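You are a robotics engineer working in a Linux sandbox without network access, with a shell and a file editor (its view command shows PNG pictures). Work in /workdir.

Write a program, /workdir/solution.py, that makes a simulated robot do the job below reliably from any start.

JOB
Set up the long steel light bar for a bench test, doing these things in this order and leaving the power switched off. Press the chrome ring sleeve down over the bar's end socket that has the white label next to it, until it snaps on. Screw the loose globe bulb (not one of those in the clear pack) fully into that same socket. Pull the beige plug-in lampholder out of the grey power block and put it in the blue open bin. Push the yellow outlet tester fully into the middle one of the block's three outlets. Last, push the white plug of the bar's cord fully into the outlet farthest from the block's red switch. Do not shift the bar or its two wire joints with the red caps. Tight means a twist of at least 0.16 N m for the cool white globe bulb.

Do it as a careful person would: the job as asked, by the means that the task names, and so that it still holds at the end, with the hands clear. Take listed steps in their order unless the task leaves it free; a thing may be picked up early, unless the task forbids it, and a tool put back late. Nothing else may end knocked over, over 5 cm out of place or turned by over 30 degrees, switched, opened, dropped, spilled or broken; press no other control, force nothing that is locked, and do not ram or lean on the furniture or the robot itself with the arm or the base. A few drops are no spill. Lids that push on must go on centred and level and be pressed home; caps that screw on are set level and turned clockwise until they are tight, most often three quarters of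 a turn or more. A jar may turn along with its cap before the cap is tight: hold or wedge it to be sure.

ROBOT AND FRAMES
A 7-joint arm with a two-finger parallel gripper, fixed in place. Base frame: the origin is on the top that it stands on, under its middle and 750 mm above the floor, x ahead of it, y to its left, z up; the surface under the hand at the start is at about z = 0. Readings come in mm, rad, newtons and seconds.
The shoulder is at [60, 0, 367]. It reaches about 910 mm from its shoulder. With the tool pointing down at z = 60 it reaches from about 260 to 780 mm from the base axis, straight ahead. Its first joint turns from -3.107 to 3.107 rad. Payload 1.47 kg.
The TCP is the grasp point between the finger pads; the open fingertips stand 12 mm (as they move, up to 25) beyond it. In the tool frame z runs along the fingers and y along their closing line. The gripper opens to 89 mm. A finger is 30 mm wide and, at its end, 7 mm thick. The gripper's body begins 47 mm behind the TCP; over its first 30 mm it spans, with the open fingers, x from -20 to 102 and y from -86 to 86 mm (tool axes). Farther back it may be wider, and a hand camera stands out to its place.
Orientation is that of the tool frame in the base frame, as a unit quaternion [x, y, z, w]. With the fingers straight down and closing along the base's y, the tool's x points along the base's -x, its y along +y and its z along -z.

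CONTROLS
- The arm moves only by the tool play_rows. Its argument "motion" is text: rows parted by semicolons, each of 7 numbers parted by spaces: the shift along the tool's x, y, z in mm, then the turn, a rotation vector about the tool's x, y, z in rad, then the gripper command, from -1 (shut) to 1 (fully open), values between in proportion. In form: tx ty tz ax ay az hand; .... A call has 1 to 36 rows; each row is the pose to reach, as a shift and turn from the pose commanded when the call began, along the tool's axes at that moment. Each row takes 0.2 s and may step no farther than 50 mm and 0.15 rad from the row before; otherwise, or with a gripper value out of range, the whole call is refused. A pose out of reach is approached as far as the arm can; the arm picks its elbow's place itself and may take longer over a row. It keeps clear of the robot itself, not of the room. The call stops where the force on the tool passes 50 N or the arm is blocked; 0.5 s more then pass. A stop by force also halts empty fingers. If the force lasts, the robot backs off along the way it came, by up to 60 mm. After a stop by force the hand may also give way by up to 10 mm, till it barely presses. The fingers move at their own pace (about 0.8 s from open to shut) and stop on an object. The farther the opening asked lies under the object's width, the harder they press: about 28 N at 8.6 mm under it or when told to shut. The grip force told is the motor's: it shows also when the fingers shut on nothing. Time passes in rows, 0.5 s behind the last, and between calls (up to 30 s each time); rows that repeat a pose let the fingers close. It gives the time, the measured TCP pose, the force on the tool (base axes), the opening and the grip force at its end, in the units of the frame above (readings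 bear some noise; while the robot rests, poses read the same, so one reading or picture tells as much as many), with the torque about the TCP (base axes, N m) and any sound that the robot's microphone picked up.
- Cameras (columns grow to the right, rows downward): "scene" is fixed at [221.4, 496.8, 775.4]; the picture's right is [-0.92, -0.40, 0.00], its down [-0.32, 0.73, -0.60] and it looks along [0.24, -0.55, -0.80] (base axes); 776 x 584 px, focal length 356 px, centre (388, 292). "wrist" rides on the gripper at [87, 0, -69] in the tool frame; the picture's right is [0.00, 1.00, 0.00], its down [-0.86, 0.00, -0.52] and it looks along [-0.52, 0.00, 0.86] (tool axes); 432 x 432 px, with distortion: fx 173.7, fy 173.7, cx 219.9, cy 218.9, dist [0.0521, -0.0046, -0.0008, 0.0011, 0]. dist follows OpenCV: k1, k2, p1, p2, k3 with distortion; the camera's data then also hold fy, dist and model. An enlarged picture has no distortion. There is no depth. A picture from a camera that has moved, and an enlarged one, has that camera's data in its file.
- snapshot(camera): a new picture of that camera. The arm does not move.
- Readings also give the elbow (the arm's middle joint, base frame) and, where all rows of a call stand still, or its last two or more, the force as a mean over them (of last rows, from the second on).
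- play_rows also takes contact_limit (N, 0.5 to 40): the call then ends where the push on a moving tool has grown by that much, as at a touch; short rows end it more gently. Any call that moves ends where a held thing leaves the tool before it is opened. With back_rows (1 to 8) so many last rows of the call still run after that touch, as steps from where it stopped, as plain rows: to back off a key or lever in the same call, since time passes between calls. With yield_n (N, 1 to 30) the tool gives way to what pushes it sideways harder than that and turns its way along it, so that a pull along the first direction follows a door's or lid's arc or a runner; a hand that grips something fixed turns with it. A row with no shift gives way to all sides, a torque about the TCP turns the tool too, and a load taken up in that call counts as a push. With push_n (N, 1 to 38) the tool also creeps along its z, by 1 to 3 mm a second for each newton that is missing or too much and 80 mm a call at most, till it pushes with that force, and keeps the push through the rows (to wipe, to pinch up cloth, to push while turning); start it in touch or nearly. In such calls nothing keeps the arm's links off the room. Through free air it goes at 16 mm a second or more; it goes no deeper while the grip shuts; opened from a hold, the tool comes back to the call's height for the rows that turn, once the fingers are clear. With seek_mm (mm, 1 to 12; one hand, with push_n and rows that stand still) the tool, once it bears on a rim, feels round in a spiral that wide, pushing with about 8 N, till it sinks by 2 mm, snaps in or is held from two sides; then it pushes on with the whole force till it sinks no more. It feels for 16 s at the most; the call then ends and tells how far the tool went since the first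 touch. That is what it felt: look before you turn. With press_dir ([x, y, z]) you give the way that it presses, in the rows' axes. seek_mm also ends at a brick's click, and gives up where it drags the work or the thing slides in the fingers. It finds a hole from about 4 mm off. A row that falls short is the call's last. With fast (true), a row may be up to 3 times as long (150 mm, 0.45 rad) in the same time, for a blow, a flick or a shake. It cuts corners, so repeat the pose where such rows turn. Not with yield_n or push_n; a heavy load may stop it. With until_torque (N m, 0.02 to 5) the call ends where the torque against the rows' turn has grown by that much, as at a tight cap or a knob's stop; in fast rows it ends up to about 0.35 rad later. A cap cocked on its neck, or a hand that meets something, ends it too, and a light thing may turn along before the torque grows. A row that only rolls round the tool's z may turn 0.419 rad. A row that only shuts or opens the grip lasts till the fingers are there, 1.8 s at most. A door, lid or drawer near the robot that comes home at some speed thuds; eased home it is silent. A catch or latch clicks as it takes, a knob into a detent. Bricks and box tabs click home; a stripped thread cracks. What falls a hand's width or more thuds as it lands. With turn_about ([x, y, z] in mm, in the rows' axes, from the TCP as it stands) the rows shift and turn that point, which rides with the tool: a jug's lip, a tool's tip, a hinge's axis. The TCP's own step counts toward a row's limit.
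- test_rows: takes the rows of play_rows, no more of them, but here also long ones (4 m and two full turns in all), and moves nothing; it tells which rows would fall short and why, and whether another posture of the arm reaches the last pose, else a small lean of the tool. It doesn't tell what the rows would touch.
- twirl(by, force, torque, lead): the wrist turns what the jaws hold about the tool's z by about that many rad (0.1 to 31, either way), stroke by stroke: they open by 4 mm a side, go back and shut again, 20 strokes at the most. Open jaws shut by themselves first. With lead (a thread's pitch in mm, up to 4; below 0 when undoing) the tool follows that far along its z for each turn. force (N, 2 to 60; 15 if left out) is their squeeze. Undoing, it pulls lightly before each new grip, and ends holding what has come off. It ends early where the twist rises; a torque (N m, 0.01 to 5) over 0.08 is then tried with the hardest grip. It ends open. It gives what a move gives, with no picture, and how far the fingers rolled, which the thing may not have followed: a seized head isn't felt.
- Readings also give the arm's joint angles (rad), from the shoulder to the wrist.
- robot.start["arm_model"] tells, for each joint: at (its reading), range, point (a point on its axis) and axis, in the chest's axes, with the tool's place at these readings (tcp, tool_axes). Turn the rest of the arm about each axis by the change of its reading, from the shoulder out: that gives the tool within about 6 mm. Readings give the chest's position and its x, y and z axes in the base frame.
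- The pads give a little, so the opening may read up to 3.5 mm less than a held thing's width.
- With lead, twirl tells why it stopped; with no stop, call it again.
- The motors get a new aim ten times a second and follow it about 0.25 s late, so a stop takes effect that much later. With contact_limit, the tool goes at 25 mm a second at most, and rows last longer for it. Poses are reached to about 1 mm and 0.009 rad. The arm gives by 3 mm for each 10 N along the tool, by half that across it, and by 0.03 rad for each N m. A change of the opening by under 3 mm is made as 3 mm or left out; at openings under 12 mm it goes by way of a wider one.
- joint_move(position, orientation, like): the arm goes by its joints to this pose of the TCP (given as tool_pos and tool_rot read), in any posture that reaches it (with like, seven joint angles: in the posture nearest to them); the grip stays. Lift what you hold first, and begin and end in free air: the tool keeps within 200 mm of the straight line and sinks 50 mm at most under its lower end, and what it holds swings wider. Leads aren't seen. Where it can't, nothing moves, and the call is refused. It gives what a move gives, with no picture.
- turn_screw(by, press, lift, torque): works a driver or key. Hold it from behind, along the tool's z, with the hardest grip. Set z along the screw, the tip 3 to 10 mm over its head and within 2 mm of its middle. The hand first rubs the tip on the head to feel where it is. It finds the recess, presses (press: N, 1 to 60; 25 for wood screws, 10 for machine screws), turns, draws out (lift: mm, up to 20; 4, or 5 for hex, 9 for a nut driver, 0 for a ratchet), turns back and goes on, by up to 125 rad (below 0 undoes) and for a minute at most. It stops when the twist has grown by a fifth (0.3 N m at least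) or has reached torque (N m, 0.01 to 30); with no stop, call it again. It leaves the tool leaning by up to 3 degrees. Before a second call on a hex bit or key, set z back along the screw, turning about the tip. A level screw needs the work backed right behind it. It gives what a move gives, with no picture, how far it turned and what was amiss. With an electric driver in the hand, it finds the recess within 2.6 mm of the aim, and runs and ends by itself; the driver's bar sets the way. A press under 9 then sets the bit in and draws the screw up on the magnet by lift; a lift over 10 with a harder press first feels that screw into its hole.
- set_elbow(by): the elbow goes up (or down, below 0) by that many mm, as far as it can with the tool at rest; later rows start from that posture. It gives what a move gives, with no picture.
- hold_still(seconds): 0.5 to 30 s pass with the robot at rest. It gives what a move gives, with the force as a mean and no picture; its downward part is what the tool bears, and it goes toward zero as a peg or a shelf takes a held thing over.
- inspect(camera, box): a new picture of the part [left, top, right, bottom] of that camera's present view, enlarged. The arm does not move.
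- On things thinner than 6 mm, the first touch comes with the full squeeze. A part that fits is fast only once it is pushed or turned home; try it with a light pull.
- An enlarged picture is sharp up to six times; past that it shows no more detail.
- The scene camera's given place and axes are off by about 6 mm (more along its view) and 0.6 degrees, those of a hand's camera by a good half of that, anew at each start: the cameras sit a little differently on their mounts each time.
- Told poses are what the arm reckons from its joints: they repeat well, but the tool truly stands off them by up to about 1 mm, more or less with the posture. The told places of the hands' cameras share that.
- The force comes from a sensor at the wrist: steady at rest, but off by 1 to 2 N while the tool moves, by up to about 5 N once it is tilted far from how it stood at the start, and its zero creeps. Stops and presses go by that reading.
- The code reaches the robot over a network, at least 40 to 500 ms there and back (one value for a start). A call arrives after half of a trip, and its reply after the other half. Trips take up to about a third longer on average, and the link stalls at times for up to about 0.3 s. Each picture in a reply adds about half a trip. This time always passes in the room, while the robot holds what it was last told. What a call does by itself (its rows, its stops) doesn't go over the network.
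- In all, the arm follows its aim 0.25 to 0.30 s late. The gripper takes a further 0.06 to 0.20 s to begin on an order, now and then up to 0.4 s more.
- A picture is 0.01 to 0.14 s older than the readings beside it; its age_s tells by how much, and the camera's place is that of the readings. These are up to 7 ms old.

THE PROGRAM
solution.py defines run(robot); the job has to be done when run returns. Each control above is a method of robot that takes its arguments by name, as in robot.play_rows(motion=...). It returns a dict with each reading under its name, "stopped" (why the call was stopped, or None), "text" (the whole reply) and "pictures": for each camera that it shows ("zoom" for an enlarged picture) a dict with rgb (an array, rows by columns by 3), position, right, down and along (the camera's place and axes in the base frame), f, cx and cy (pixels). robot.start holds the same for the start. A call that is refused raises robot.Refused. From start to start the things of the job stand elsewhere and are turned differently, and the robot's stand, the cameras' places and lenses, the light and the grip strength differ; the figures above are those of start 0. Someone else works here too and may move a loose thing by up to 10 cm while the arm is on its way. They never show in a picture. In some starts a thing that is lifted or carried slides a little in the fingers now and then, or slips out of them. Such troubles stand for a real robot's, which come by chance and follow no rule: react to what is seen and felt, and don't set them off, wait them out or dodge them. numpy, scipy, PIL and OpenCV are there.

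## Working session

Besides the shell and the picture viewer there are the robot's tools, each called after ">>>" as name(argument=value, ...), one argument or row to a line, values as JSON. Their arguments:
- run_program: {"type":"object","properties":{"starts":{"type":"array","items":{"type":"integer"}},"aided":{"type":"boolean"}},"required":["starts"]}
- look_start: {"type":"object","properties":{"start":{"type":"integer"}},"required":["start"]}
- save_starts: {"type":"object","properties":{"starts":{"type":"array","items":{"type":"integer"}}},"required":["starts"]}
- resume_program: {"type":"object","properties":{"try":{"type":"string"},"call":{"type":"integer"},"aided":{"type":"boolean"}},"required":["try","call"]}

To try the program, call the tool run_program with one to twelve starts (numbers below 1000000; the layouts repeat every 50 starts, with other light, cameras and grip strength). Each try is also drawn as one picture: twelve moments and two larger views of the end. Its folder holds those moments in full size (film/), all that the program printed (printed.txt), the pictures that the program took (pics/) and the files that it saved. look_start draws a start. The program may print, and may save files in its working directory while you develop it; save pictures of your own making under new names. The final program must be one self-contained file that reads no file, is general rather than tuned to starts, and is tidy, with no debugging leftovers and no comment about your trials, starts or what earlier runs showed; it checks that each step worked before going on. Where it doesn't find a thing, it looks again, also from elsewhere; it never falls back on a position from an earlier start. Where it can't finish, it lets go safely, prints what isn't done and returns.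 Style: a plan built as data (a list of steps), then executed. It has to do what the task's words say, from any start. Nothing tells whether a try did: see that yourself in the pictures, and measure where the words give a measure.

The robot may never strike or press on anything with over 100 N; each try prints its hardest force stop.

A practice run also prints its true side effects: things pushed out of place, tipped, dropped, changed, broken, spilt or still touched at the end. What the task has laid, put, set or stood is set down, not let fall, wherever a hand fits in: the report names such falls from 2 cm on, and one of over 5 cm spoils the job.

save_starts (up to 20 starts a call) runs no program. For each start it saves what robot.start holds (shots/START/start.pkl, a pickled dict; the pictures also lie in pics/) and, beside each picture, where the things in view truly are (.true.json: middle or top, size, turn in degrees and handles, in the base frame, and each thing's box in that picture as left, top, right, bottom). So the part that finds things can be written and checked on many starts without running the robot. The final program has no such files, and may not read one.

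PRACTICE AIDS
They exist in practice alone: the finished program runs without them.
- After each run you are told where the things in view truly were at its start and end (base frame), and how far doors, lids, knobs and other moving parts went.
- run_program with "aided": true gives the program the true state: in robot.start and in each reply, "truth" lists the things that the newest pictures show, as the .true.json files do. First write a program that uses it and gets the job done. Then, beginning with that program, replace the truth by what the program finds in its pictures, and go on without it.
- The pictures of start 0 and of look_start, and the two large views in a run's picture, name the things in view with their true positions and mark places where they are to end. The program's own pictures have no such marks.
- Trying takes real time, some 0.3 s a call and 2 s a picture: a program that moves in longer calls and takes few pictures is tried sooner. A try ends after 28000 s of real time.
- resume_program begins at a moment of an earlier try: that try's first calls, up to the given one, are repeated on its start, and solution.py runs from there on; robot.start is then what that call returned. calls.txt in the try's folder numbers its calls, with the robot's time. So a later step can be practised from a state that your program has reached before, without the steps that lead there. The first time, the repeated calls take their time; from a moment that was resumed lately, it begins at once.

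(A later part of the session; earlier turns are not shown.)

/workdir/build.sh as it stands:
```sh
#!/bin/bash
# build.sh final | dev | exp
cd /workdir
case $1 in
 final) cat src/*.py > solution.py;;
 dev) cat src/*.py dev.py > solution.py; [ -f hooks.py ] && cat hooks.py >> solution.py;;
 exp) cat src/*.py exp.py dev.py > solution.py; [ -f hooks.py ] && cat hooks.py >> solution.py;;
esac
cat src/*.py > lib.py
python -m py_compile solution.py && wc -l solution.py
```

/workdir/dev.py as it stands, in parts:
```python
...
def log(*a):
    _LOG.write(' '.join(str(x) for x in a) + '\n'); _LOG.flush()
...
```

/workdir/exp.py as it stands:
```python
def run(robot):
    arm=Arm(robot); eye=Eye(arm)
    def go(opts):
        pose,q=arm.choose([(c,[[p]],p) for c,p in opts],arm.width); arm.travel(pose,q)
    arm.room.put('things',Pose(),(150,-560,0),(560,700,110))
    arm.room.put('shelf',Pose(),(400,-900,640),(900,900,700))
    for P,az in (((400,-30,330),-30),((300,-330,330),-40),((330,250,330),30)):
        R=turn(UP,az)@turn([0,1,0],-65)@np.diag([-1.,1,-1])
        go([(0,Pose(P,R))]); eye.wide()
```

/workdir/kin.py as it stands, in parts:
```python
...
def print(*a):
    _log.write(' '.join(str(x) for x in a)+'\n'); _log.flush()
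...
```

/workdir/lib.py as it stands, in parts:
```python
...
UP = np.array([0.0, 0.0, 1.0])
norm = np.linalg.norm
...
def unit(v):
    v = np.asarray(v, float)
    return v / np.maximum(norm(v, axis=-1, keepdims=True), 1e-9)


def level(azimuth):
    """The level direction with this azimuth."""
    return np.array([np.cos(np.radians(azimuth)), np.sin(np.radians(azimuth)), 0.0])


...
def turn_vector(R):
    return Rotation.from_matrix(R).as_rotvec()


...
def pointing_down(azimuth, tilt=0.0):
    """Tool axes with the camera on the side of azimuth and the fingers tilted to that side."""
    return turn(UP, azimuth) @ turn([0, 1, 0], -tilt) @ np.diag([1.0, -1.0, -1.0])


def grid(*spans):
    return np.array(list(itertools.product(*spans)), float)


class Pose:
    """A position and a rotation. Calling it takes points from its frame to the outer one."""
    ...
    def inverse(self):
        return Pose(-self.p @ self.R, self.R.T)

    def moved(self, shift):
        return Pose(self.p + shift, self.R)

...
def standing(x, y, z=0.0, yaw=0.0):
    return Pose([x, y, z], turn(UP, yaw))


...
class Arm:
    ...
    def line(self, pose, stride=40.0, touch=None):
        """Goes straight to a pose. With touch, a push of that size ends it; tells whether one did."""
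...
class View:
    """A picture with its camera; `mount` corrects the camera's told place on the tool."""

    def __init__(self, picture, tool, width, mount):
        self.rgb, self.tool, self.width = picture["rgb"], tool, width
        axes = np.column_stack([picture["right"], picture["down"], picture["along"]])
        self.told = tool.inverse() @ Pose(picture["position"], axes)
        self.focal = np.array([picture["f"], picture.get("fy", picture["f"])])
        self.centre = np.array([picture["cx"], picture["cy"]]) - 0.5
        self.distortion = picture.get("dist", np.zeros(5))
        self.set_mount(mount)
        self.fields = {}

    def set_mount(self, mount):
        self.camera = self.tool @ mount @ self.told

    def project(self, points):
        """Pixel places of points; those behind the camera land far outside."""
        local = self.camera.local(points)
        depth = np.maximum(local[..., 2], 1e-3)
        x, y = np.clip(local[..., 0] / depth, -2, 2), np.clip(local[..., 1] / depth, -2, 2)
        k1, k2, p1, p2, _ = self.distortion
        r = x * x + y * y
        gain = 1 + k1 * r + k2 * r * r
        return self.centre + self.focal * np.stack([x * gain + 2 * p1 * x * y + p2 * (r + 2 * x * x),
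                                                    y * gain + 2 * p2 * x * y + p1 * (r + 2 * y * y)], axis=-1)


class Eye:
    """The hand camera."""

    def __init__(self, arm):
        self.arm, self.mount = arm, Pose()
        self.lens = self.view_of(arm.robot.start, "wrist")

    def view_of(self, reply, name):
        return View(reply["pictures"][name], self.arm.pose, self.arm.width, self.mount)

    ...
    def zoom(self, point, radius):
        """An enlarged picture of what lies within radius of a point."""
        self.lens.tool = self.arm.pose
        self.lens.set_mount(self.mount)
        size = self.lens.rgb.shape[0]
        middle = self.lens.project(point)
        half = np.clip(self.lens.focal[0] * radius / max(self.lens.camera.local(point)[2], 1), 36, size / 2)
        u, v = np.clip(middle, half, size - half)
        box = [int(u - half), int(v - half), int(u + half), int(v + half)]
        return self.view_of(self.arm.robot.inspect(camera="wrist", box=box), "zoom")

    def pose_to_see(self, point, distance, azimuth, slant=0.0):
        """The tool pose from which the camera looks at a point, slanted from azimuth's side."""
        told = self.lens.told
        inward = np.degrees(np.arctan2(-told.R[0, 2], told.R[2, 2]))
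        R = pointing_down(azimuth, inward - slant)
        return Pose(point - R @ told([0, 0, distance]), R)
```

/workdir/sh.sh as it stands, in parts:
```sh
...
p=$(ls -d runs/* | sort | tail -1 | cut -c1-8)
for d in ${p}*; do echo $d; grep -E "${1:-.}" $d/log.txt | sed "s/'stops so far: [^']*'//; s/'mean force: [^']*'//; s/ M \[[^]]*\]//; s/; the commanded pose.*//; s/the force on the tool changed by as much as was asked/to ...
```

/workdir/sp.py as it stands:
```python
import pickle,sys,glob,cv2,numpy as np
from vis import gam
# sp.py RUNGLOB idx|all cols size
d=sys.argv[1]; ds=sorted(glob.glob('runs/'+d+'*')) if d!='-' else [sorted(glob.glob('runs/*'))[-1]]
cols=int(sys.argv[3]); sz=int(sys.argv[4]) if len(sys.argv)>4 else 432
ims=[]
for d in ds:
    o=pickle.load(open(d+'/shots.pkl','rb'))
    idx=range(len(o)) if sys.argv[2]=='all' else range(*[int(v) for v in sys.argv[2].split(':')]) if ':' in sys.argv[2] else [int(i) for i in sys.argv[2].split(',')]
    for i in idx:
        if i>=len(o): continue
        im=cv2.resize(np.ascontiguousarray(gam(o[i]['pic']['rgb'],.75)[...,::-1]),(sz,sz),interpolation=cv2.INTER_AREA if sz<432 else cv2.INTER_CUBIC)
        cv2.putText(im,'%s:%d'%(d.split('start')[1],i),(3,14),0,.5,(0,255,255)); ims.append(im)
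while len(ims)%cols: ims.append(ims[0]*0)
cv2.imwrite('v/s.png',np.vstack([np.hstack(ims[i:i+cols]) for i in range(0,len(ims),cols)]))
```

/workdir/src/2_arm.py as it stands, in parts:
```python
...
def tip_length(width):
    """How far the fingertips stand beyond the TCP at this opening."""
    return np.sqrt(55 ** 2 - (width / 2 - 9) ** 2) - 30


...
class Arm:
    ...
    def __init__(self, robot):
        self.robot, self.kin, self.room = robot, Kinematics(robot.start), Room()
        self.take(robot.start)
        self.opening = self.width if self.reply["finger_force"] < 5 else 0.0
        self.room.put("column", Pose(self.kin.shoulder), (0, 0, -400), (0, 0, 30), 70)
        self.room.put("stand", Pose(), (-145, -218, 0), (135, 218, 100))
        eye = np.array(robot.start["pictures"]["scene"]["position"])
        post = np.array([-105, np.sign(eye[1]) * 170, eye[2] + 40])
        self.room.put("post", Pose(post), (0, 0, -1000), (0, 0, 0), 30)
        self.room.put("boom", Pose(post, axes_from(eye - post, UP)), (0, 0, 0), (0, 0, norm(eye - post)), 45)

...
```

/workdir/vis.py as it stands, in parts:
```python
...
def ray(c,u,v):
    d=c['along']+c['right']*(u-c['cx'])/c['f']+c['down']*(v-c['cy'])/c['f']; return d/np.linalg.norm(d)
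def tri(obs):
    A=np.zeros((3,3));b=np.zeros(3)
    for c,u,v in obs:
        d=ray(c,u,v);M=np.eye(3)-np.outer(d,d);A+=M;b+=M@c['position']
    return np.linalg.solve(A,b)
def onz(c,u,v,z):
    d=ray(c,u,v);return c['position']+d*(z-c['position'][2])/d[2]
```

View /workdir/v/s.png

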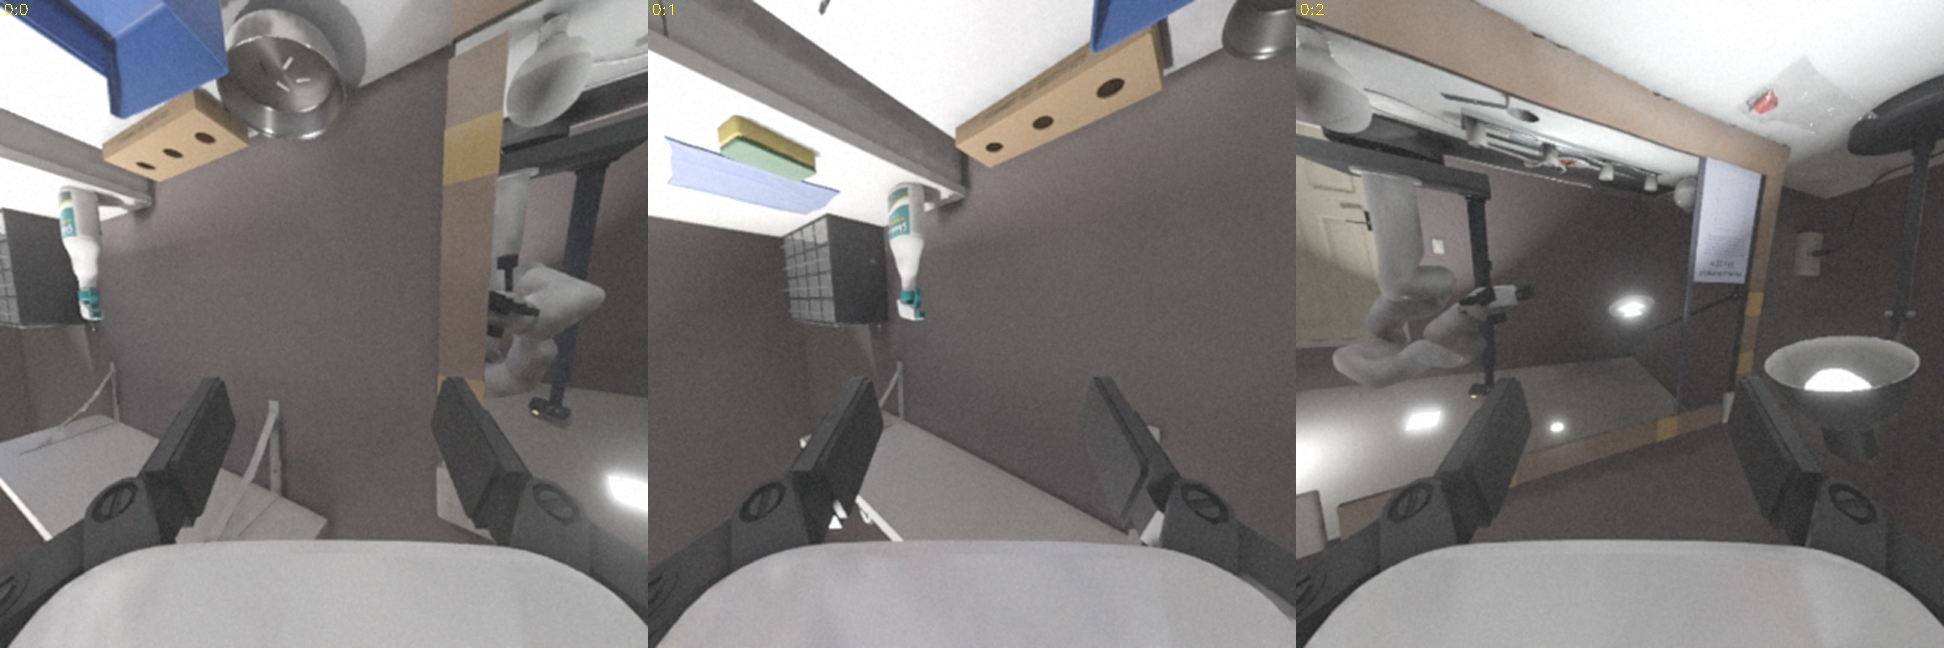

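```bash
cd /workdir; python - <<'E'
import pickle,numpy as np,cv2
from vis import *
np.set_printoptions(precision=0,suppress=True)
o=[c['pic'] for c in pickle.load(open('runs/046_start0/shots.pkl','rb'))]
def und(c,u,v):
    K=np.array([[c['f'],0,c['cx']],[0,c['f'],c['cy']],[0,0,1]]); p=cv2.undistortPoints(np.array([[[u/1.5,v/1.5]]],float),K,np.array(c['dist']),P=K)[0,0]; return c,*p
for n,a,b in (('far bracket',(113,364),(252,363)),('near bracket',(273,403),(507,428)),('bottle top',(90,320),(264,320)),('bottle foot',(80,190),(257,186)),('cab corner',(152,205),(318,192))):
    print(n,tri([und(o[0],*a),und(o[1],*b)]))
def onx(c,u,v,x):
    c,u,v=und(c,u,v); d=ray(c,u,v); return c['position']+d*(x-c['position'][0])/d[0]
for p in ((327,522),(100,415),(278,495)): print(onx(o[0],*p,700))
for p in ((0,485),(45,535),(190,535)): print(onz(*und(o[0],*p),680))
for p in ((469,365),(622,365),(545,337),(545,392)): print(onz(*und(o[2],*p),345))
E
```

```text
far bracket [ 690. -984.  481.]
near bracket [ 670. -309.  469.]
bottle top [ 566. -742.  325.]
bottle foot [ 584. -773.   39.]
cab corner [ 676. -678.   51.]
[ 700. -210.  686.]
[  700. -1138.   685.]
[ 700. -327.  680.]
[ 445. -877.  680.]
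[ 446. -616.  680.]
[ 559. -398.  680.]
[395. 444. 345.]
[329. 571. 345.]
[451. 730. 345.]
[326. 419. 345.]
```

```bash
cd /workdir; cat > dv.py <<'E'
import pickle,glob,re,cv2,numpy as np,time
from lib import *
np.set_printoptions(precision=2,suppress=True,linewidth=200)
def gam(im,g=.75): return (255*(im/255.)**g).astype(np.uint8)
def load(d,mount=Pose()):
    o=pickle.load(open(d+'/shots.pkl','rb')); vs=[]
    for s in o:
        v=View(s['pic'],Pose(s['p'],Rotation.from_quat(s['rot']).as_matrix()),s['w'],mount); v.truth=s['truth']; v.tag=s['tag']; v.n=s['n']; vs.append(v)
    return vs
def offset(d):
    return np.array([float(x) for x in re.findall(r'-?\d+\.?',open(d+'/log.txt').readline())])
def plan(v,F,x0,x1,y0,y1,z,res,g=10):
    xs=np.arange(x1,x0,-res); ys=np.arange(y1,y0,-res); X,Y=np.meshgrid(xs,ys,indexing='ij')
    uv=v.project(F(np.stack([X,Y,X*0+z],-1))).astype(np.float32)
    im=np.ascontiguousarray(gam(cv2.remap(v.rgb,uv[...,0],uv[...,1],cv2.INTER_CUBIC))[...,::-1]); ov=im.copy()
    if not g: return im
    for x in np.arange(np.ceil(x0/g)*g,x1,g):
        r=int(round((x1-x)/res)); cv2.line(ov,(0,r),(im.shape[1],r),(0,255,0),1)
        for i in (im,ov): cv2.putText(i,'%d'%x,(0,r),0,.4,(0,255,255))
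    for y in np.arange(np.ceil(y0/g)*g,y1,g):
        r=int(round((y1-y)/res)); cv2.line(ov,(r,0),(r,im.shape[0]),(0,255,0),1)
        for i in (im,ov): cv2.putText(i,'%d'%y,(r,10),0,.4,(0,255,255))
    return cv2.addWeighted(im,.8,ov,.2,0)
def sheet(ims,cols,name='v/s.png'):
    h=max(i.shape[0] for i in ims); w=max(i.shape[1] for i in ims)
    ims=[cv2.copyMakeBorder(i,0,h-i.shape[0],0,w-i.shape[1],0) for i in ims]
    while len(ims)%cols: ims.append(ims[0]*0)
    cv2.imwrite(name,np.vstack([np.hstack(ims[i:i+cols]) for i in range(0,len(ims),cols)]))
DATA=['runs/044_start2']+sorted(glob.glob('runs/045_*'))
E
python - <<'E'
from dv import *
v=load('runs/045_start100')
B=standing(240,-245); S=standing(279,203,0,6)
sheet([plan(v[6],B,-45,45,-30,90,40,.2),plan(v[8],B,-110,120,-280,110,40,.65,20),plan(v[14],S,-75,60,-50,110,2,.27),
 plan(v[10],standing(328,-91,0,163),-45,45,-45,45,27,.18),plan(v[20],standing(71,320,0,-1),-45,35,-45,45,15,.17),plan(v[8],standing(442,-271,0,-6),-110,110,-130,130,75,.45,20)],3)
E
```

```text
(no output)
```

View /workdir/v/s.png

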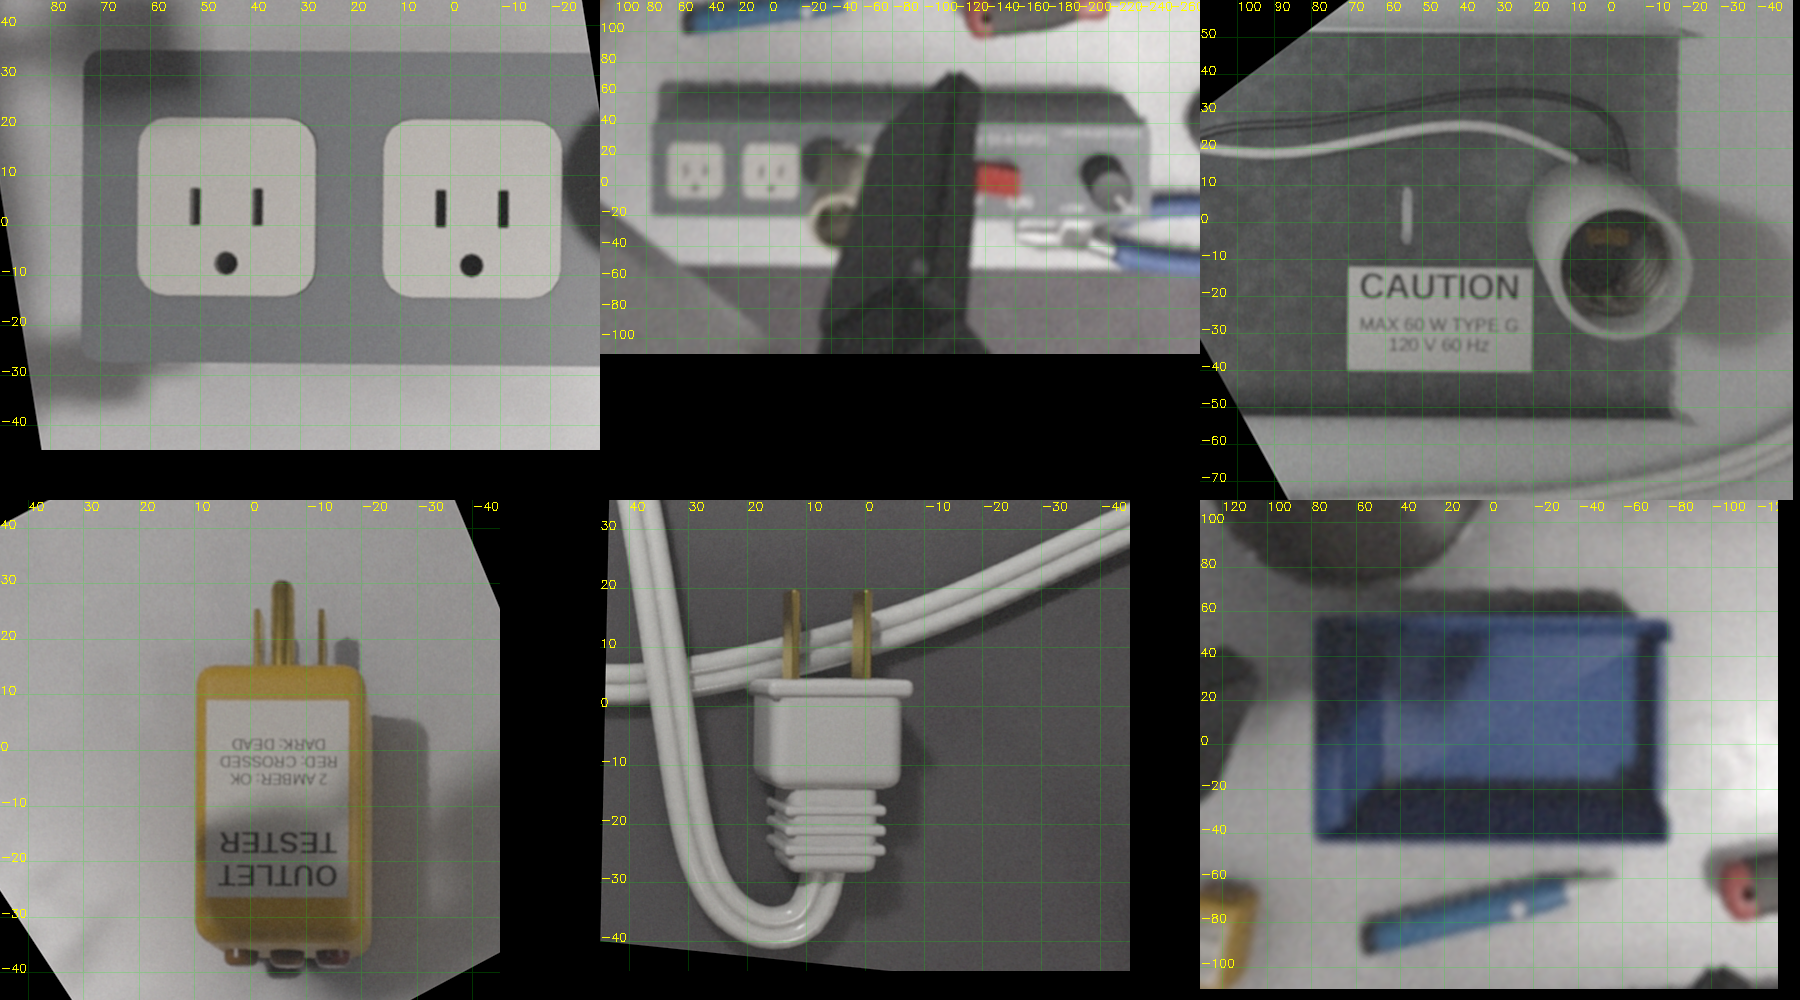

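```bash
cd /workdir; cat > src/3_eye.py <<'E'


# ---------------------------------------------------------------- outlines
# A part of an outline takes camera places (n, 3) in the thing's frame and gives
# edge points (n, m, 3), the edges' directions there and which of them count.

def drawn(points, directions):
    def part(eyes):
        shape = (len(eyes), len(points), 3)
        return np.broadcast_to(points, shape), np.broadcast_to(directions, shape), np.ones(shape[:2], bool)
    return part


def segment(a, b, count):
    points = np.linspace(a, b, 2 * count + 1)[1::2]
    return drawn(points, np.tile(unit(np.subtract(b, a)), (count, 1)))


def ring(centre, radius, count):
    outward = np.array([level(angle) for angle in np.arange(count) * 360 / count])
    return drawn(centre + radius * outward, np.cross(UP, outward))


def rectangle(centre, half_x, half_y, count, corner=0.0):
    """The four sides of a level rectangle, short of its rounded corners."""
    x, y = half_x - corner, half_y - corner
    return [segment(np.add(centre, a), np.add(centre, b), count) for side in (1, -1) for a, b in (
        ((side * half_x, -y, 0), (side * half_x, y, 0)), ((-x, side * half_y, 0), (x, side * half_y, 0)))]


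def ball(radius, count):
    angles = (np.arange(count) * 2 * np.pi / count)[:, None]

    def part(eyes):
        distance = np.maximum(norm(eyes, axis=1), 1.1 * radius)[:, None, None]
        toward = eyes[:, None] / distance
        u = unit(np.cross(toward, [0.1, 1, 0]))
        outward = u * np.cos(angles) + np.cross(toward, u) * np.sin(angles)
        near = radius / distance
        points = radius * (near * toward + np.sqrt(1 - near ** 2) * outward)
        return points, np.cross(toward, outward), np.ones(points.shape[:2], bool)
    return part


def brick(low, high, rounding, spacing):
    """The silhouette of a box with rounded edges; a rod is a box that is all rounding."""
    low, high = np.add(low, rounding), np.subtract(high, rounding)
    points, directions, faces = [], [], []
    for axis in np.nonzero(high - low > 1)[0]:
        others = np.eye(3)[[axis - 1, axis - 2]]
        for signs in grid((1, -1), (1, -1)):
            normals = others * signs[:, None]
            count = max(1, round((high - low)[axis] / spacing))
            for place in np.linspace(low[axis], high[axis], 2 * count + 1)[1::2]:
                point = np.where(normals.sum(axis=0) > 0, high, low)
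                point[axis] = place
                points.append(point), directions.append(np.eye(3)[axis]), faces.append(normals)
    points, directions, faces = np.array(points), np.array(directions), np.array(faces)

    def part(eyes):
        sight = eyes[:, None] - points
        outward = unit(np.cross(sight, directions))
        outward *= np.sign((outward * faces.sum(axis=1)).sum(axis=2, keepdims=True))
        grazed = (sight * faces[:, 0]).sum(axis=2) * (sight * faces[:, 1]).sum(axis=2) < 0
        return points + rounding * outward, np.broadcast_to(directions, sight.shape), grazed
    return part


class Outline:
    """The edges that a thing shows. `core` is a box inside it that hides what lies behind."""

    def __init__(self, parts, size, core=None, tinted=False):
        self.parts, self.size, self.core, self.tinted = parts, size, core, tinted

    def seen_from(self, eyes):
        points, directions, shown = (np.concatenate(arrays, axis=1)
                                     for arrays in zip(*(part(eyes) for part in self.parts)))
        if self.core is not None:
            sight = eyes[:, None] - points + 1e-6
            a, b = ((np.array(corner) - points) / sight for corner in self.core)
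            shown = shown & (np.maximum(np.minimum(a, b).max(axis=2), 0) > np.maximum(a, b).min(axis=2))
        return points, directions, shown


# ---------------------------------------------------------------- pictures

class View:
    """A picture with its camera; `mount` corrects the camera's told place on the tool."""

    def __init__(self, picture, tool, width, mount):
        self.rgb, self.tool, self.width = picture["rgb"], tool, width
        axes = np.column_stack([picture["right"], picture["down"], picture["along"]])
        self.told = tool.inverse() @ Pose(picture["position"], axes)
        self.focal = np.array([picture["f"], picture.get("fy", picture["f"])])
        self.centre = np.array([picture["cx"], picture["cy"]]) - 0.5
        self.distortion = np.array(picture.get("dist", np.zeros(5)), float)
        self.set_mount(mount)
        self.clear = self.clear_of_hand()
        self.fields = {}

    def set_mount(self, mount):
        self.camera = self.tool @ mount @ self.told

    def project(self, points):
        """Pixel places of points; those behind the camera land far outside."""
        local = self.camera.local(points)
        depth = np.maximum(local[..., 2], 1e-3)
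        x, y = np.clip(local[..., 0] / depth, -2, 2), np.clip(local[..., 1] / depth, -2, 2)
        k1, k2, p1, p2, _ = self.distortion
        r = x * x + y * y
        gain = 1 + k1 * r + k2 * r * r
        return self.centre + self.focal * np.stack([x * gain + 2 * p1 * x * y + p2 * (r + 2 * x * x),
                                                    y * gain + 2 * p2 * x * y + p1 * (r + 2 * y * y)], axis=-1)

    def clear_of_hand(self):
        """1 where the picture shows the room, 0 where the gripper is in the way."""
        clear = np.ones(self.rgb.shape[:2], np.float32)
        half, tip = self.width / 2, tip_length(self.width)
        pieces = [grid((-30, 22), (-62, 62), (-70, -45))]
        for side in 1, -1:
            pieces.append(grid((-16, 16), side * (half + np.array([-1, 13])), (tip + 1.5, tip - 40)))
            pieces.append(np.vstack([grid((-17, 17), side * (half + np.array([2, 26])), (tip - 32, tip - 55)),
                                     grid((-17, 17), side * np.array([20, half + 45]), (-60,))]))
        for piece in pieces:
            cv2.fillConvexPoly(clear, cv2.convexHull(self.project(self.tool(piece)).astype(np.int32)), 0)
        return clear

    def logs(self, blur):
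        return cv2.GaussianBlur(np.log(self.rgb.astype(np.float32) + 14), (0, 0), blur)

    def edges(self, tinted, spread):
        """How clearly an edge runs through each pixel, as a vector at twice the edge's angle."""
        if (tinted, spread) not in self.fields:
            if spread:
                field = cv2.GaussianBlur(self.edges(tinted, 0), (0, 0), spread) * np.hypot(1, spread / 1.5)
                field[..., 2] = self.clear
            else:
                blur = 0.8 if self.distortion.any() else 1.3
                logs = self.logs(blur)
                if tinted:
                    logs = logs - 0.85 * logs.mean(axis=2, keepdims=True)
                dy, dx = np.gradient(logs, axis=(0, 1))
                xx, yy, xy = (dx * dx).sum(axis=2), (dy * dy).sum(axis=2), (dx * dy).sum(axis=2)
                scale = cv2.dilate(xx + yy, np.ones((5, 5))) + 5 * np.median(xx + yy) + 1e-6
                field = np.dstack([(yy - xx) / scale, -2 * xy / scale, np.ones_like(xx)]) * self.clear[..., None]
            self.fields[tinted, spread] = field.astype(np.float32)
        return self.fields[tinted, spread]

    def agreement(self, outline, places, rotations, slack):
        """For each trial pose: the edge strength along the outline, its length in view and in all."""
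        eyes = np.einsum("nji,nj->ni", rotations, self.camera.p - places)
        points, directions, shown = outline.seen_from(eyes)
        turned = rotations.transpose(0, 2, 1)
        points = points @ turned + places[:, None]
        pixels = self.project(points)
        dx, dy = np.moveaxis(unit(self.project(points + 0.1 * directions @ turned) - pixels), 2, 0)
        spread = slack * self.focal[0] / np.median(norm(eyes, axis=1))
        field = self.edges(outline.tinted, 0 if spread < 0.6 else 2 ** (round(2 * np.log2(spread)) / 2))
        field = cv2.remap(field, pixels.astype(np.float32), None, cv2.INTER_LINEAR)
        weight = shown * field[..., 2]
        strength = field[..., 0] * (dx * dx - dy * dy) + field[..., 1] * 2 * dx * dy
        return (strength * weight).sum(axis=1), weight.sum(axis=1), shown.sum(axis=1)

    def sample(self, image, points):
        """An image's values where these points (rows, columns, 3) show."""
        return cv2.remap(image, self.project(points).astype(np.float32), None, cv2.INTER_LINEAR)


Match = namedtuple("Match", "pose score")


def scores_of(outline, views, places, rotations, slack):
    scores = []
    for first in range(0, len(places), 2000):
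        batch = slice(first, first + 2000)
        strength, seen, whole = np.sum([view.agreement(outline, places[batch], rotations[batch], slack)
                                        for view in views], axis=0)
        scores.append(strength / np.maximum(seen, 0.6 * whole / len(views) + 1e-6))
    return np.concatenate(scores)


def fit(outline, views, guess, reach, step, finest=0.1, axes=np.eye(3), keep=4):
    """The poses near a guess at which an outline lies best on the pictures' edges, best first.

    reach gives how far to search along and about the three axes; the search
    starts with trials `step` apart and narrows down on the `keep` best.
    """
    scale = np.repeat([1, np.radians(1) * outline.size], 3)
    reach = np.array(reach, float) * scale
    free = reach > 0
    trials = grid(*(np.arange(-np.ceil(r / step), np.ceil(r / step) + 1) * step for r in reach))
    around = grid(*((-1, 0, 1) if f else (0,) for f in free))

    def rated(trials):
        places = guess.p + trials[:, :3] @ axes.T
        rotations = Rotation.from_rotvec(trials[:, 3:] @ axes.T / outline.size).as_matrix() @ guess.R
        return scores_of(outline, views, places, rotations, max(0.55 * step, 0.2)), places, rotations

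    scores, leaders = rated(trials)[0], []
    while len(leaders) < keep and scores.max() > -np.inf:
        leaders.append(trials[scores.argmax()])
        scores[np.abs(trials - leaders[-1]).max(axis=1) < 2.5 * step] = -np.inf
    leaders = np.array(leaders)
    while step > finest:
        step /= 2
        for _ in range(6):
            trials = leaders[:, None] + step * around
            best = rated(trials.reshape(-1, 6))[0].reshape(len(leaders), -1).argmax(axis=1)
            leaders = trials[np.arange(len(leaders)), best]
            if not around[best].any():
                break
    scores, places, rotations = rated(leaders)
    return [Match(Pose(places[i], rotations[i]), scores[i]) for i in np.argsort(-scores)]


def best_of(matches):
    return max(matches, key=lambda match: match.score, default=Match(None, 0.0))


class Eye:
    """The hand camera."""

    def __init__(self, arm):
        self.arm, self.mount = arm, Pose()
        self.lens = self.view_of(arm.robot.start, "wrist")

    def view_of(self, reply, name):
        return View(reply["pictures"][name], self.arm.pose, self.arm.width, self.mount)

    def wide(self):
        return self.view_of(self.arm.robot.snapshot(camera="wrist"), "wrist")

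    def zoom(self, point, radius):
        """An enlarged picture of what lies within radius of a point."""
        self.lens.tool = self.arm.pose
        self.lens.set_mount(self.mount)
        size = self.lens.rgb.shape[0]
        middle = self.lens.project(point)
        half = np.clip(self.lens.focal[0] * radius / max(self.lens.camera.local(point)[2], 1), 36, size / 2)
        u, v = np.clip(middle, half, size - half)
        box = [int(u - half), int(v - half), int(u + half), int(v + half)]
        return self.view_of(self.arm.robot.inspect(camera="wrist", box=box), "zoom")

    def pose_to_see(self, point, distance, azimuth, slant=0.0):
        """The tool pose from which the camera looks at a point, slanted from azimuth's side."""
        told = self.lens.told
        inward = np.degrees(np.arctan2(-told.R[0, 2], told.R[2, 2]))
        R = pointing_down(azimuth, inward - slant)
        return Pose(point - R @ told([0, 0, distance]), R)


def calibrate(outline, views, poses):
    """The camera's mount and the place of a flat thing that make all views of it agree.

    poses tells where the thing seems to be in each view.
    """
    marks = outline.seen_from(1000 * UP[None])[0][0]
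    seen = [view.project(pose(marks)) for view, pose in zip(views, poses)]
    pivot = Pose(views[0].told.p)

    def unpack(x):
        mount = pivot @ Pose(x[:3], Rotation.from_rotvec(x[3:6], degrees=True).as_matrix()) @ pivot.inverse()
        return mount, standing(*x[6:])

    def misses(x):
        mount, pose = unpack(x)
        out = [x[:3] / 4, x[3:6] / 0.5, [(x[8] - height) / 0.5]]
        for view, pixels in zip(views, seen):
            view.set_mount(mount)
            millimetres = norm(view.camera.p - pose.p) / view.focal[0]
            out.append((view.project(pose(marks)) - pixels).ravel() * millimetres / np.sqrt(len(marks)) / 0.15)
        return np.concatenate(out)

    height = BLOCK_TOP
    return unpack(optimize.least_squares(misses, np.r_[np.zeros(6), poses[0].p, poses[0].yaw]).x)
E
cat > src/4_things.py <<'E'


# ---------------------------------------------------------------- the things
# Block: origin on the middle outlet's face, y away from the red switch, earth holes toward -x.
# Bar: origin on the rim of the labelled socket, y along the bar, the label toward -x.
# Tester and plug: origin in the middle, x along the prongs, z toward the earth pin or upward.

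BLOCK_TOP = 40.0
OUTLET_PITCH = 50.0
SWITCH = np.array([0.0, -147.0, 6.0])
RIM_HEIGHT = 41.5


def outlet(y):
    return [*rectangle((0, y, 0), 18, 18, 4, corner=6), ring((-11.5, y, 0), 2.4, 8),
            *(part for side in (1, -1) for part in rectangle((0, y + side * 6.35, 0), 3.75, 1.1, 2))]


OUTLETS = Outline([*outlet(0), *outlet(OUTLET_PITCH)], 50)
BLOCK = Outline([*rectangle(-SWITCH + (0, 0, 0), 18, 18, 3, corner=5),
                 *rectangle(-SWITCH + (0, OUTLET_PITCH, 0), 18, 18, 3, corner=5),
                 *rectangle(-SWITCH + (0, -85, 0), 31, 164, 8, corner=4)], 200)
SOCKET = Outline([ring((0, 0, 0), 17.2, 24), ring((0, 0, 0), 14, 24)], 17)
BAR = Outline([ring((0, 0, 0), 14, 16), ring((0, 145, 0), 15.5, 10),
               *rectangle((-25, 42, 2 - RIM_HEIGHT), 14, 25, 6),
               segment((-50, -19, 2 - RIM_HEIGHT), (50, -19, 2 - RIM_HEIGHT), 6),
               *(segment((x, -19, 20 - RIM_HEIGHT), (x, 130, 20 - RIM_HEIGHT), 8) for x in (-52, 52))], 90)
SLEEVE = Outline([ring((0, 0, 0), 24.7, 40), ring((0, 0, -21), 24.5, 16)], 25)
BULB = Outline([ball(38.5, 48)], 38)
E
cat >> dv.py <<'E'
def overlay(v,items,sz=432,mask=True):
    k=sz/v.rgb.shape[0]
    im=cv2.resize(np.ascontiguousarray(gam(v.rgb)[...,::-1]),(sz,sz),interpolation=cv2.INTER_AREA if k<1 else cv2.INTER_CUBIC)
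    if mask:
        cs,_=cv2.findContours((v.clear<.5).astype(np.uint8),cv2.RETR_LIST,cv2.CHAIN_APPROX_SIMPLE); cv2.drawContours(im,[(c*k).astype(int) for c in cs],-1,(255,128,0),1)
    for o,p in items:
        if p is None: continue
        pts,d,sh=o.seen_from(p.local(v.camera.p)[None])
        for u in v.project(p(pts[0][sh[0]])): cv2.circle(im,tuple((((u+.5)*k-.5)*16).astype(int).tolist()),16,(0,255,0),-1,cv2.LINE_AA,4)
    return im
E
./build.sh exp; cat > t1.py <<'E'
from dv import *
ims=[]; M={}
for d in DATA:
    vs=load(d); O=offset(d); B=standing(240,-245,40).moved(O); t=time.time()
    V=vs[3:8]
    ms=[fit(OUTLETS,[v],B,(8,8,2,0,0,2),2,.05,keep=2)[0] for v in V]
    mount,P=calibrate(OUTLETS,V,[m.pose for m in ms]); M[d]=mount
    for v in vs: v.set_mount(mount)
    m2=[fit(OUTLETS,[v],B,(1,1,0,0,0,1),1,.05,keep=1)[0] for v in V]
    print(d[5:],'sc',np.array([m.score for m in ms]),'mount',mount(V[0].told.p)-V[0].told.p,np.degrees(turn_vector(mount.R)),'block',P.p-B.p,'%.2f'%P.yaw,'res',np.array([norm(m.pose.p-B.p) for m in m2]),'%.1fs'%(time.time()-t))
    if len(vs)>20:
        r=[]
        for o,P0,i in ((SOCKET,[279,203,41.5],14),(SOCKET,[279,203,41.5],15),(SLEEVE,[447.5,277,22],17),(BULB,[440,50,61.5],12)):
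            m=fit(o,[vs[i]],Pose(P0+O),(8,8,0,0,0,0),2,.05)[0]; m3=fit(o,[vs[i]],m.pose,(2,2,4,0,0,0),1,.05)[0]; r.append('%s %.2f z%.1f'%((m.pose.p-P0-O)[:2],m.score,m3.pose.p[2]))
            if d in DATA[:3]: ims.append(overlay(vs[i],[(o,m.pose)]))
        print('    ',*r)
        if d in DATA[:3]: ims.append(overlay(vs[13],[(BAR,standing(279,203,41.5,6).moved(O)),(BLOCK,B.moved(SWITCH))]))
pickle.dump({k:(m.p,m.R) for k,m in M.items()},open('mounts.pkl','wb'))
sheet(ims[:10],5)
E
python t1.py
```

```text
728 solution.py
044_start2 sc [0.71 0.72 0.73 0.77 0.73] mount [ 0.68  3.69 -2.82] [-0.03 -0.21  0.01] block [ 0.83 -0.55  0.32] 0.17 res [1.08 1.08 0.62 1.03 1.18] 0.4s
     [ 1.5  -0.06] 0.63 z45.0 [ 1.75 -0.19] 0.48 z43.6 [ 1.56 -0.66] 0.49 z19.6 [ 0.94 -0.88] 0.57 z60.5
045_start100 sc [0.74 0.73 0.7  0.73 0.72] mount [-1.54  2.85 -3.15] [-0.19 -0.41 -0.31] block [-0.93 -1.09  0.31] -0.25 res [1.42 1.75 1.09 1.56 1.46] 0.4s
     [ 0.03 -0.19] 0.64 z44.3 [0.31 0.25] 0.51 z43.4 [-0.06 -0.94] 0.47 z19.8 [-0.31  0.12] 0.34 z57.8
045_start110 sc [0.71 0.73 0.65 0.76 0.74] mount [-0.86 -2.93  2.35] [-0.05 -0.06 -0.26] block [ 0.84 -0.14  0.29] -0.03 res [0.63 0.67 1.02 0.83 0.54] 0.4s
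     [1.22 1.03] 0.67 z45.2 [1.53 1.25] 0.49 z43.9 [1.19 0.59] 0.51 z16.5 [0.78 0.38] 0.45 z59.4
045_start13 sc [0.73 0.75 0.7  0.74 0.6 ] mount [ 1.49 -4.37 -6.65] [ 0.14 -0.52 -0.06] block [ 1.15 -0.53  0.45] 0.14 res [1.3  1.07 1.35 1.19 1.17] 0.4s
     [1.62 0.84] 0.57 z44.8 [1.56 0.72] 0.46 z44.2 [ 1.72 -0.38] 0.47 z20.1 [3.38 0.06] 0.41 z53.8
045_start16 sc [0.7  0.72 0.7 ] mount [ 4.53  0.89 -3.04] [-0.07  0.16 -0.04] block [-1.22  0.59 -0.04] -0.31 res [1.34 1.31 1.31] 0.2s
045_start33 sc [0.74 0.74 0.71 0.74 0.73] mount [ 0.39  4.   -2.96] [0.04 0.07 0.04] block [-0.03 -0.74  0.06] 0.22 res [0.66 0.85 0.73 0.79 0.72] 0.5s
     [0.25 0.81] 0.63 z44.3 [0.19 0.88] 0.50 z44.2 [0.25 0.16] 0.48 z19.9 [-1.    0.03] 0.40 z58.3
045_start4 sc [0.71 0.7  0.73 0.74 0.73] mount [ 0.93  1.25 -3.76] [ 0.13 -0.02  0.17] block [ 0.83 -0.87 -0.04] -0.08 res [1.17 1.2  1.22 1.24 1.22] 0.4s
     [1.41 0.28] 0.60 z44.6 [1.28 0.  ] 0.48 z43.8 [ 1.34 -0.59] 0.46 z19.8 [ 1.12 -0.78] 0.54 z60.4
045_start57 sc [0.74 0.76 0.72 0.74 0.72] mount [-0.69 -0.69 -0.38] [ 0.15 -0.04  0.12] block [ 1.54 -1.56  0.  ] 0.22 res [2.3  2.25 2.1  2.1  2.21] 0.4s
     [2.75 0.94] 0.66 z44.3 [2.59 0.66] 0.47 z42.5 [2.34 0.03] 0.49 z21.0 [ 3.5  -0.38] 0.37 z58.1
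045_start9 sc [0.71 0.72 0.69 0.73] mount [ 1.58 -4.26 -0.62] [-0.21  0.02 -0.25] block [0.09 0.6  0.65] 0.20 res [0.98 0.73 1.31 0.47] 0.3s
```

View /workdir/v/s.png

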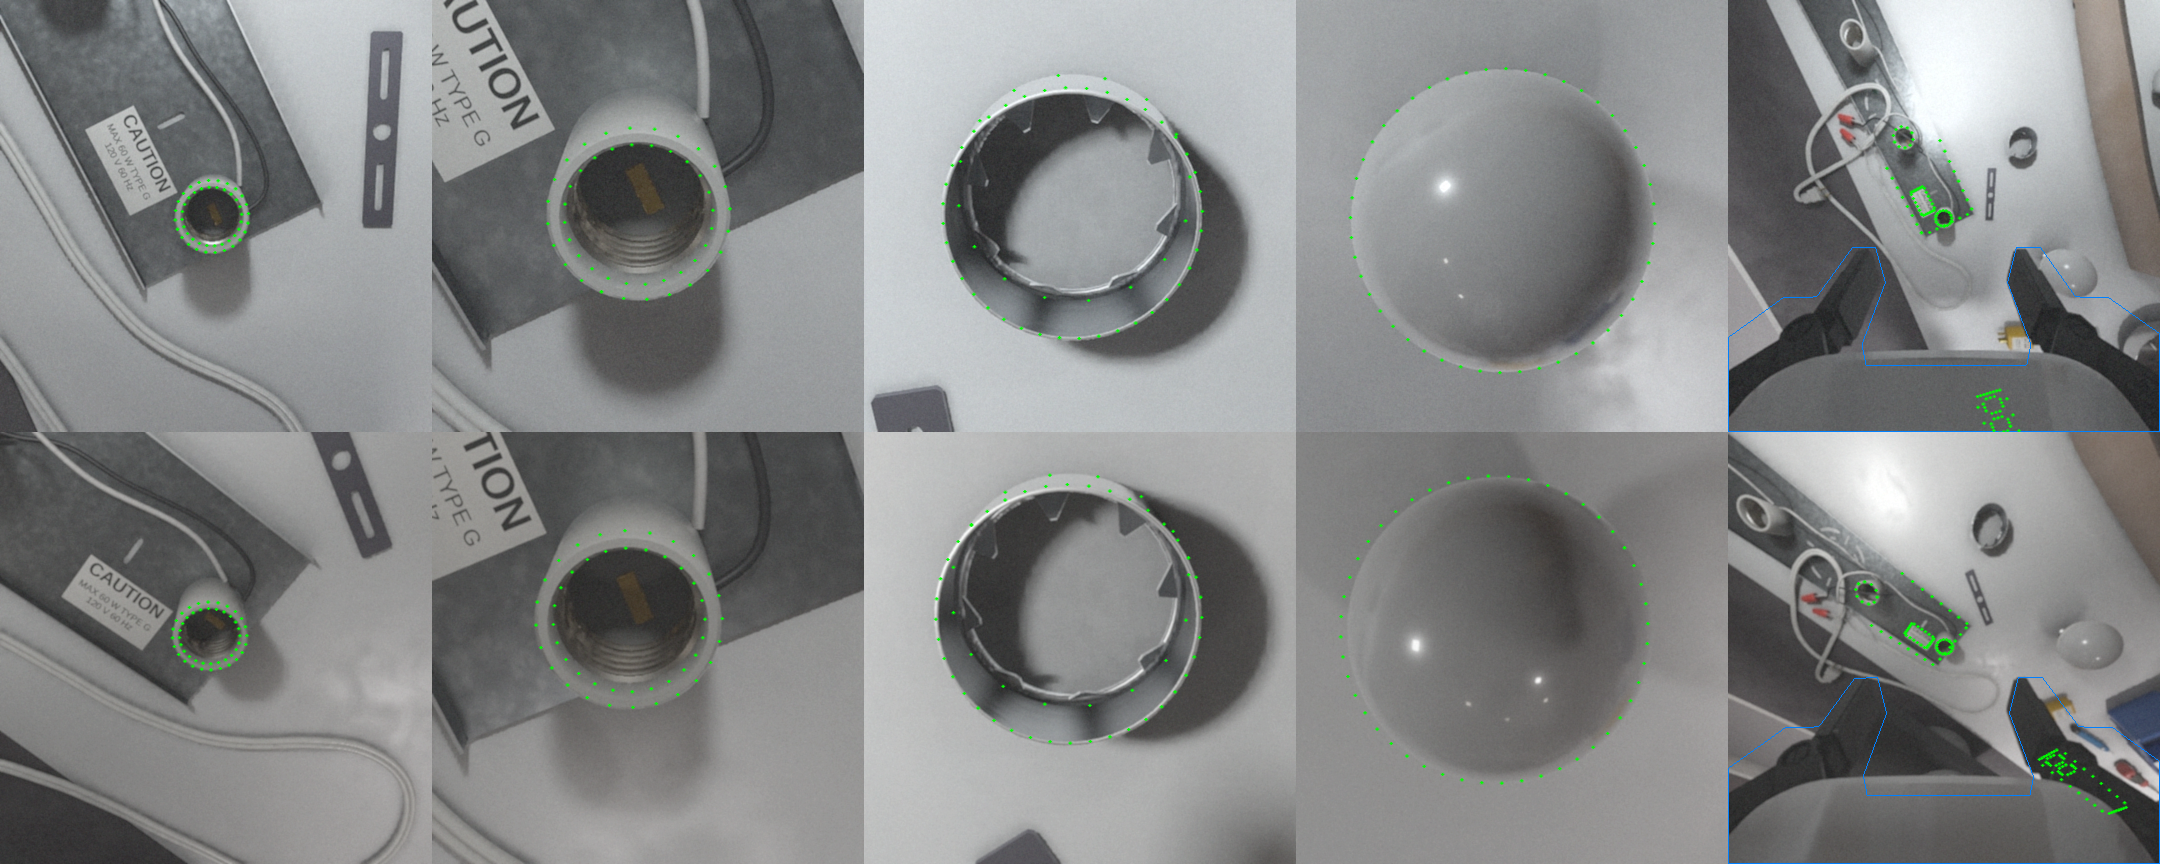

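```bash
cd /workdir; cat >> dv.py <<'E'
def data():
    M=pickle.load(open('mounts.pkl','rb'))
    for d in DATA: yield d,load(d,Pose(*M[d])),offset(d)
E
cat > t2.py <<'E'
from dv import *
D=[x for x in data() if len(x[1])>20]
def scan(name,mk,rs,P0,idx):
    out=[]
    for r in rs:
        out.append(np.mean([fit(mk(r),[vs[i]],Pose(P0+O),(3,3,0,0,0,0),1,.1,keep=1)[0].score for d,vs,O in D for i in idx]))
    print(name,' '.join('%.1f:%.2f'%z for z in zip(rs,out)))
scan('sock',lambda r:Outline([ring((0,0,0),r,40)],17),np.r_[np.arange(13.6,15,.2),np.arange(16.8,18,.2)],[279,203,41.5],(15,))
scan('slv',lambda r:Outline([ring((0,0,0),r,40)],17),np.arange(23.4,25.4,.2),[447.5,277,22],(17,))
scan('bulb',lambda r:Outline([ball(r,48)],17),np.arange(37.4,39,.2),[440,50,61.5],(12,))
ims=[]
for d,vs,O in D[1:3]:
    S=fit(SOCKET,[vs[14]],standing(279,203,41.5,6).moved(O),(3,3,0,0,0,0),1)[0].pose
    ims+=[plan(vs[14],S,-60,60,-40,100,-39.5,.25),plan(vs[10],standing(328,-91,0,163).moved(O),-45,45,-30,30,27,.18),plan(vs[20],standing(71,320,0,-1).moved(O),-35,35,-25,25,8,.14)]
sheet(ims,3)
E
python t2.py; python sp.py 021 0 1 2>/dev/null; python - <<'E'
import pickle,glob
for r in ('020','021','022','023','024','025','038','039','040','041'):
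    f=glob.glob('/workdir/runs/%s*/out.pkl'%r); print(r,f and len(pickle.load(open(f[0],'rb'))))
E
```

```text
sock 13.6:0.52 13.8:0.52 14.0:0.55 14.2:0.60 14.4:0.65 14.6:0.67 14.8:0.62 15.0:0.49 16.8:0.43 17.0:0.40 17.2:0.45 17.4:0.45 17.6:0.40 17.8:0.36
slv 23.4:0.38 23.6:0.45 23.8:0.62 24.0:0.67 24.2:0.60 24.4:0.64 24.6:0.58 24.8:0.45 25.0:0.44 25.2:0.38
bulb 37.4:0.60 37.6:0.59 37.8:0.60 38.0:0.59 38.2:0.57 38.4:0.49 38.6:0.39 38.8:0.33 39.0:0.31
020 4
021 3
022 2
023 5
024 4
025 2
038 7
039 4
040 4
041 4
```

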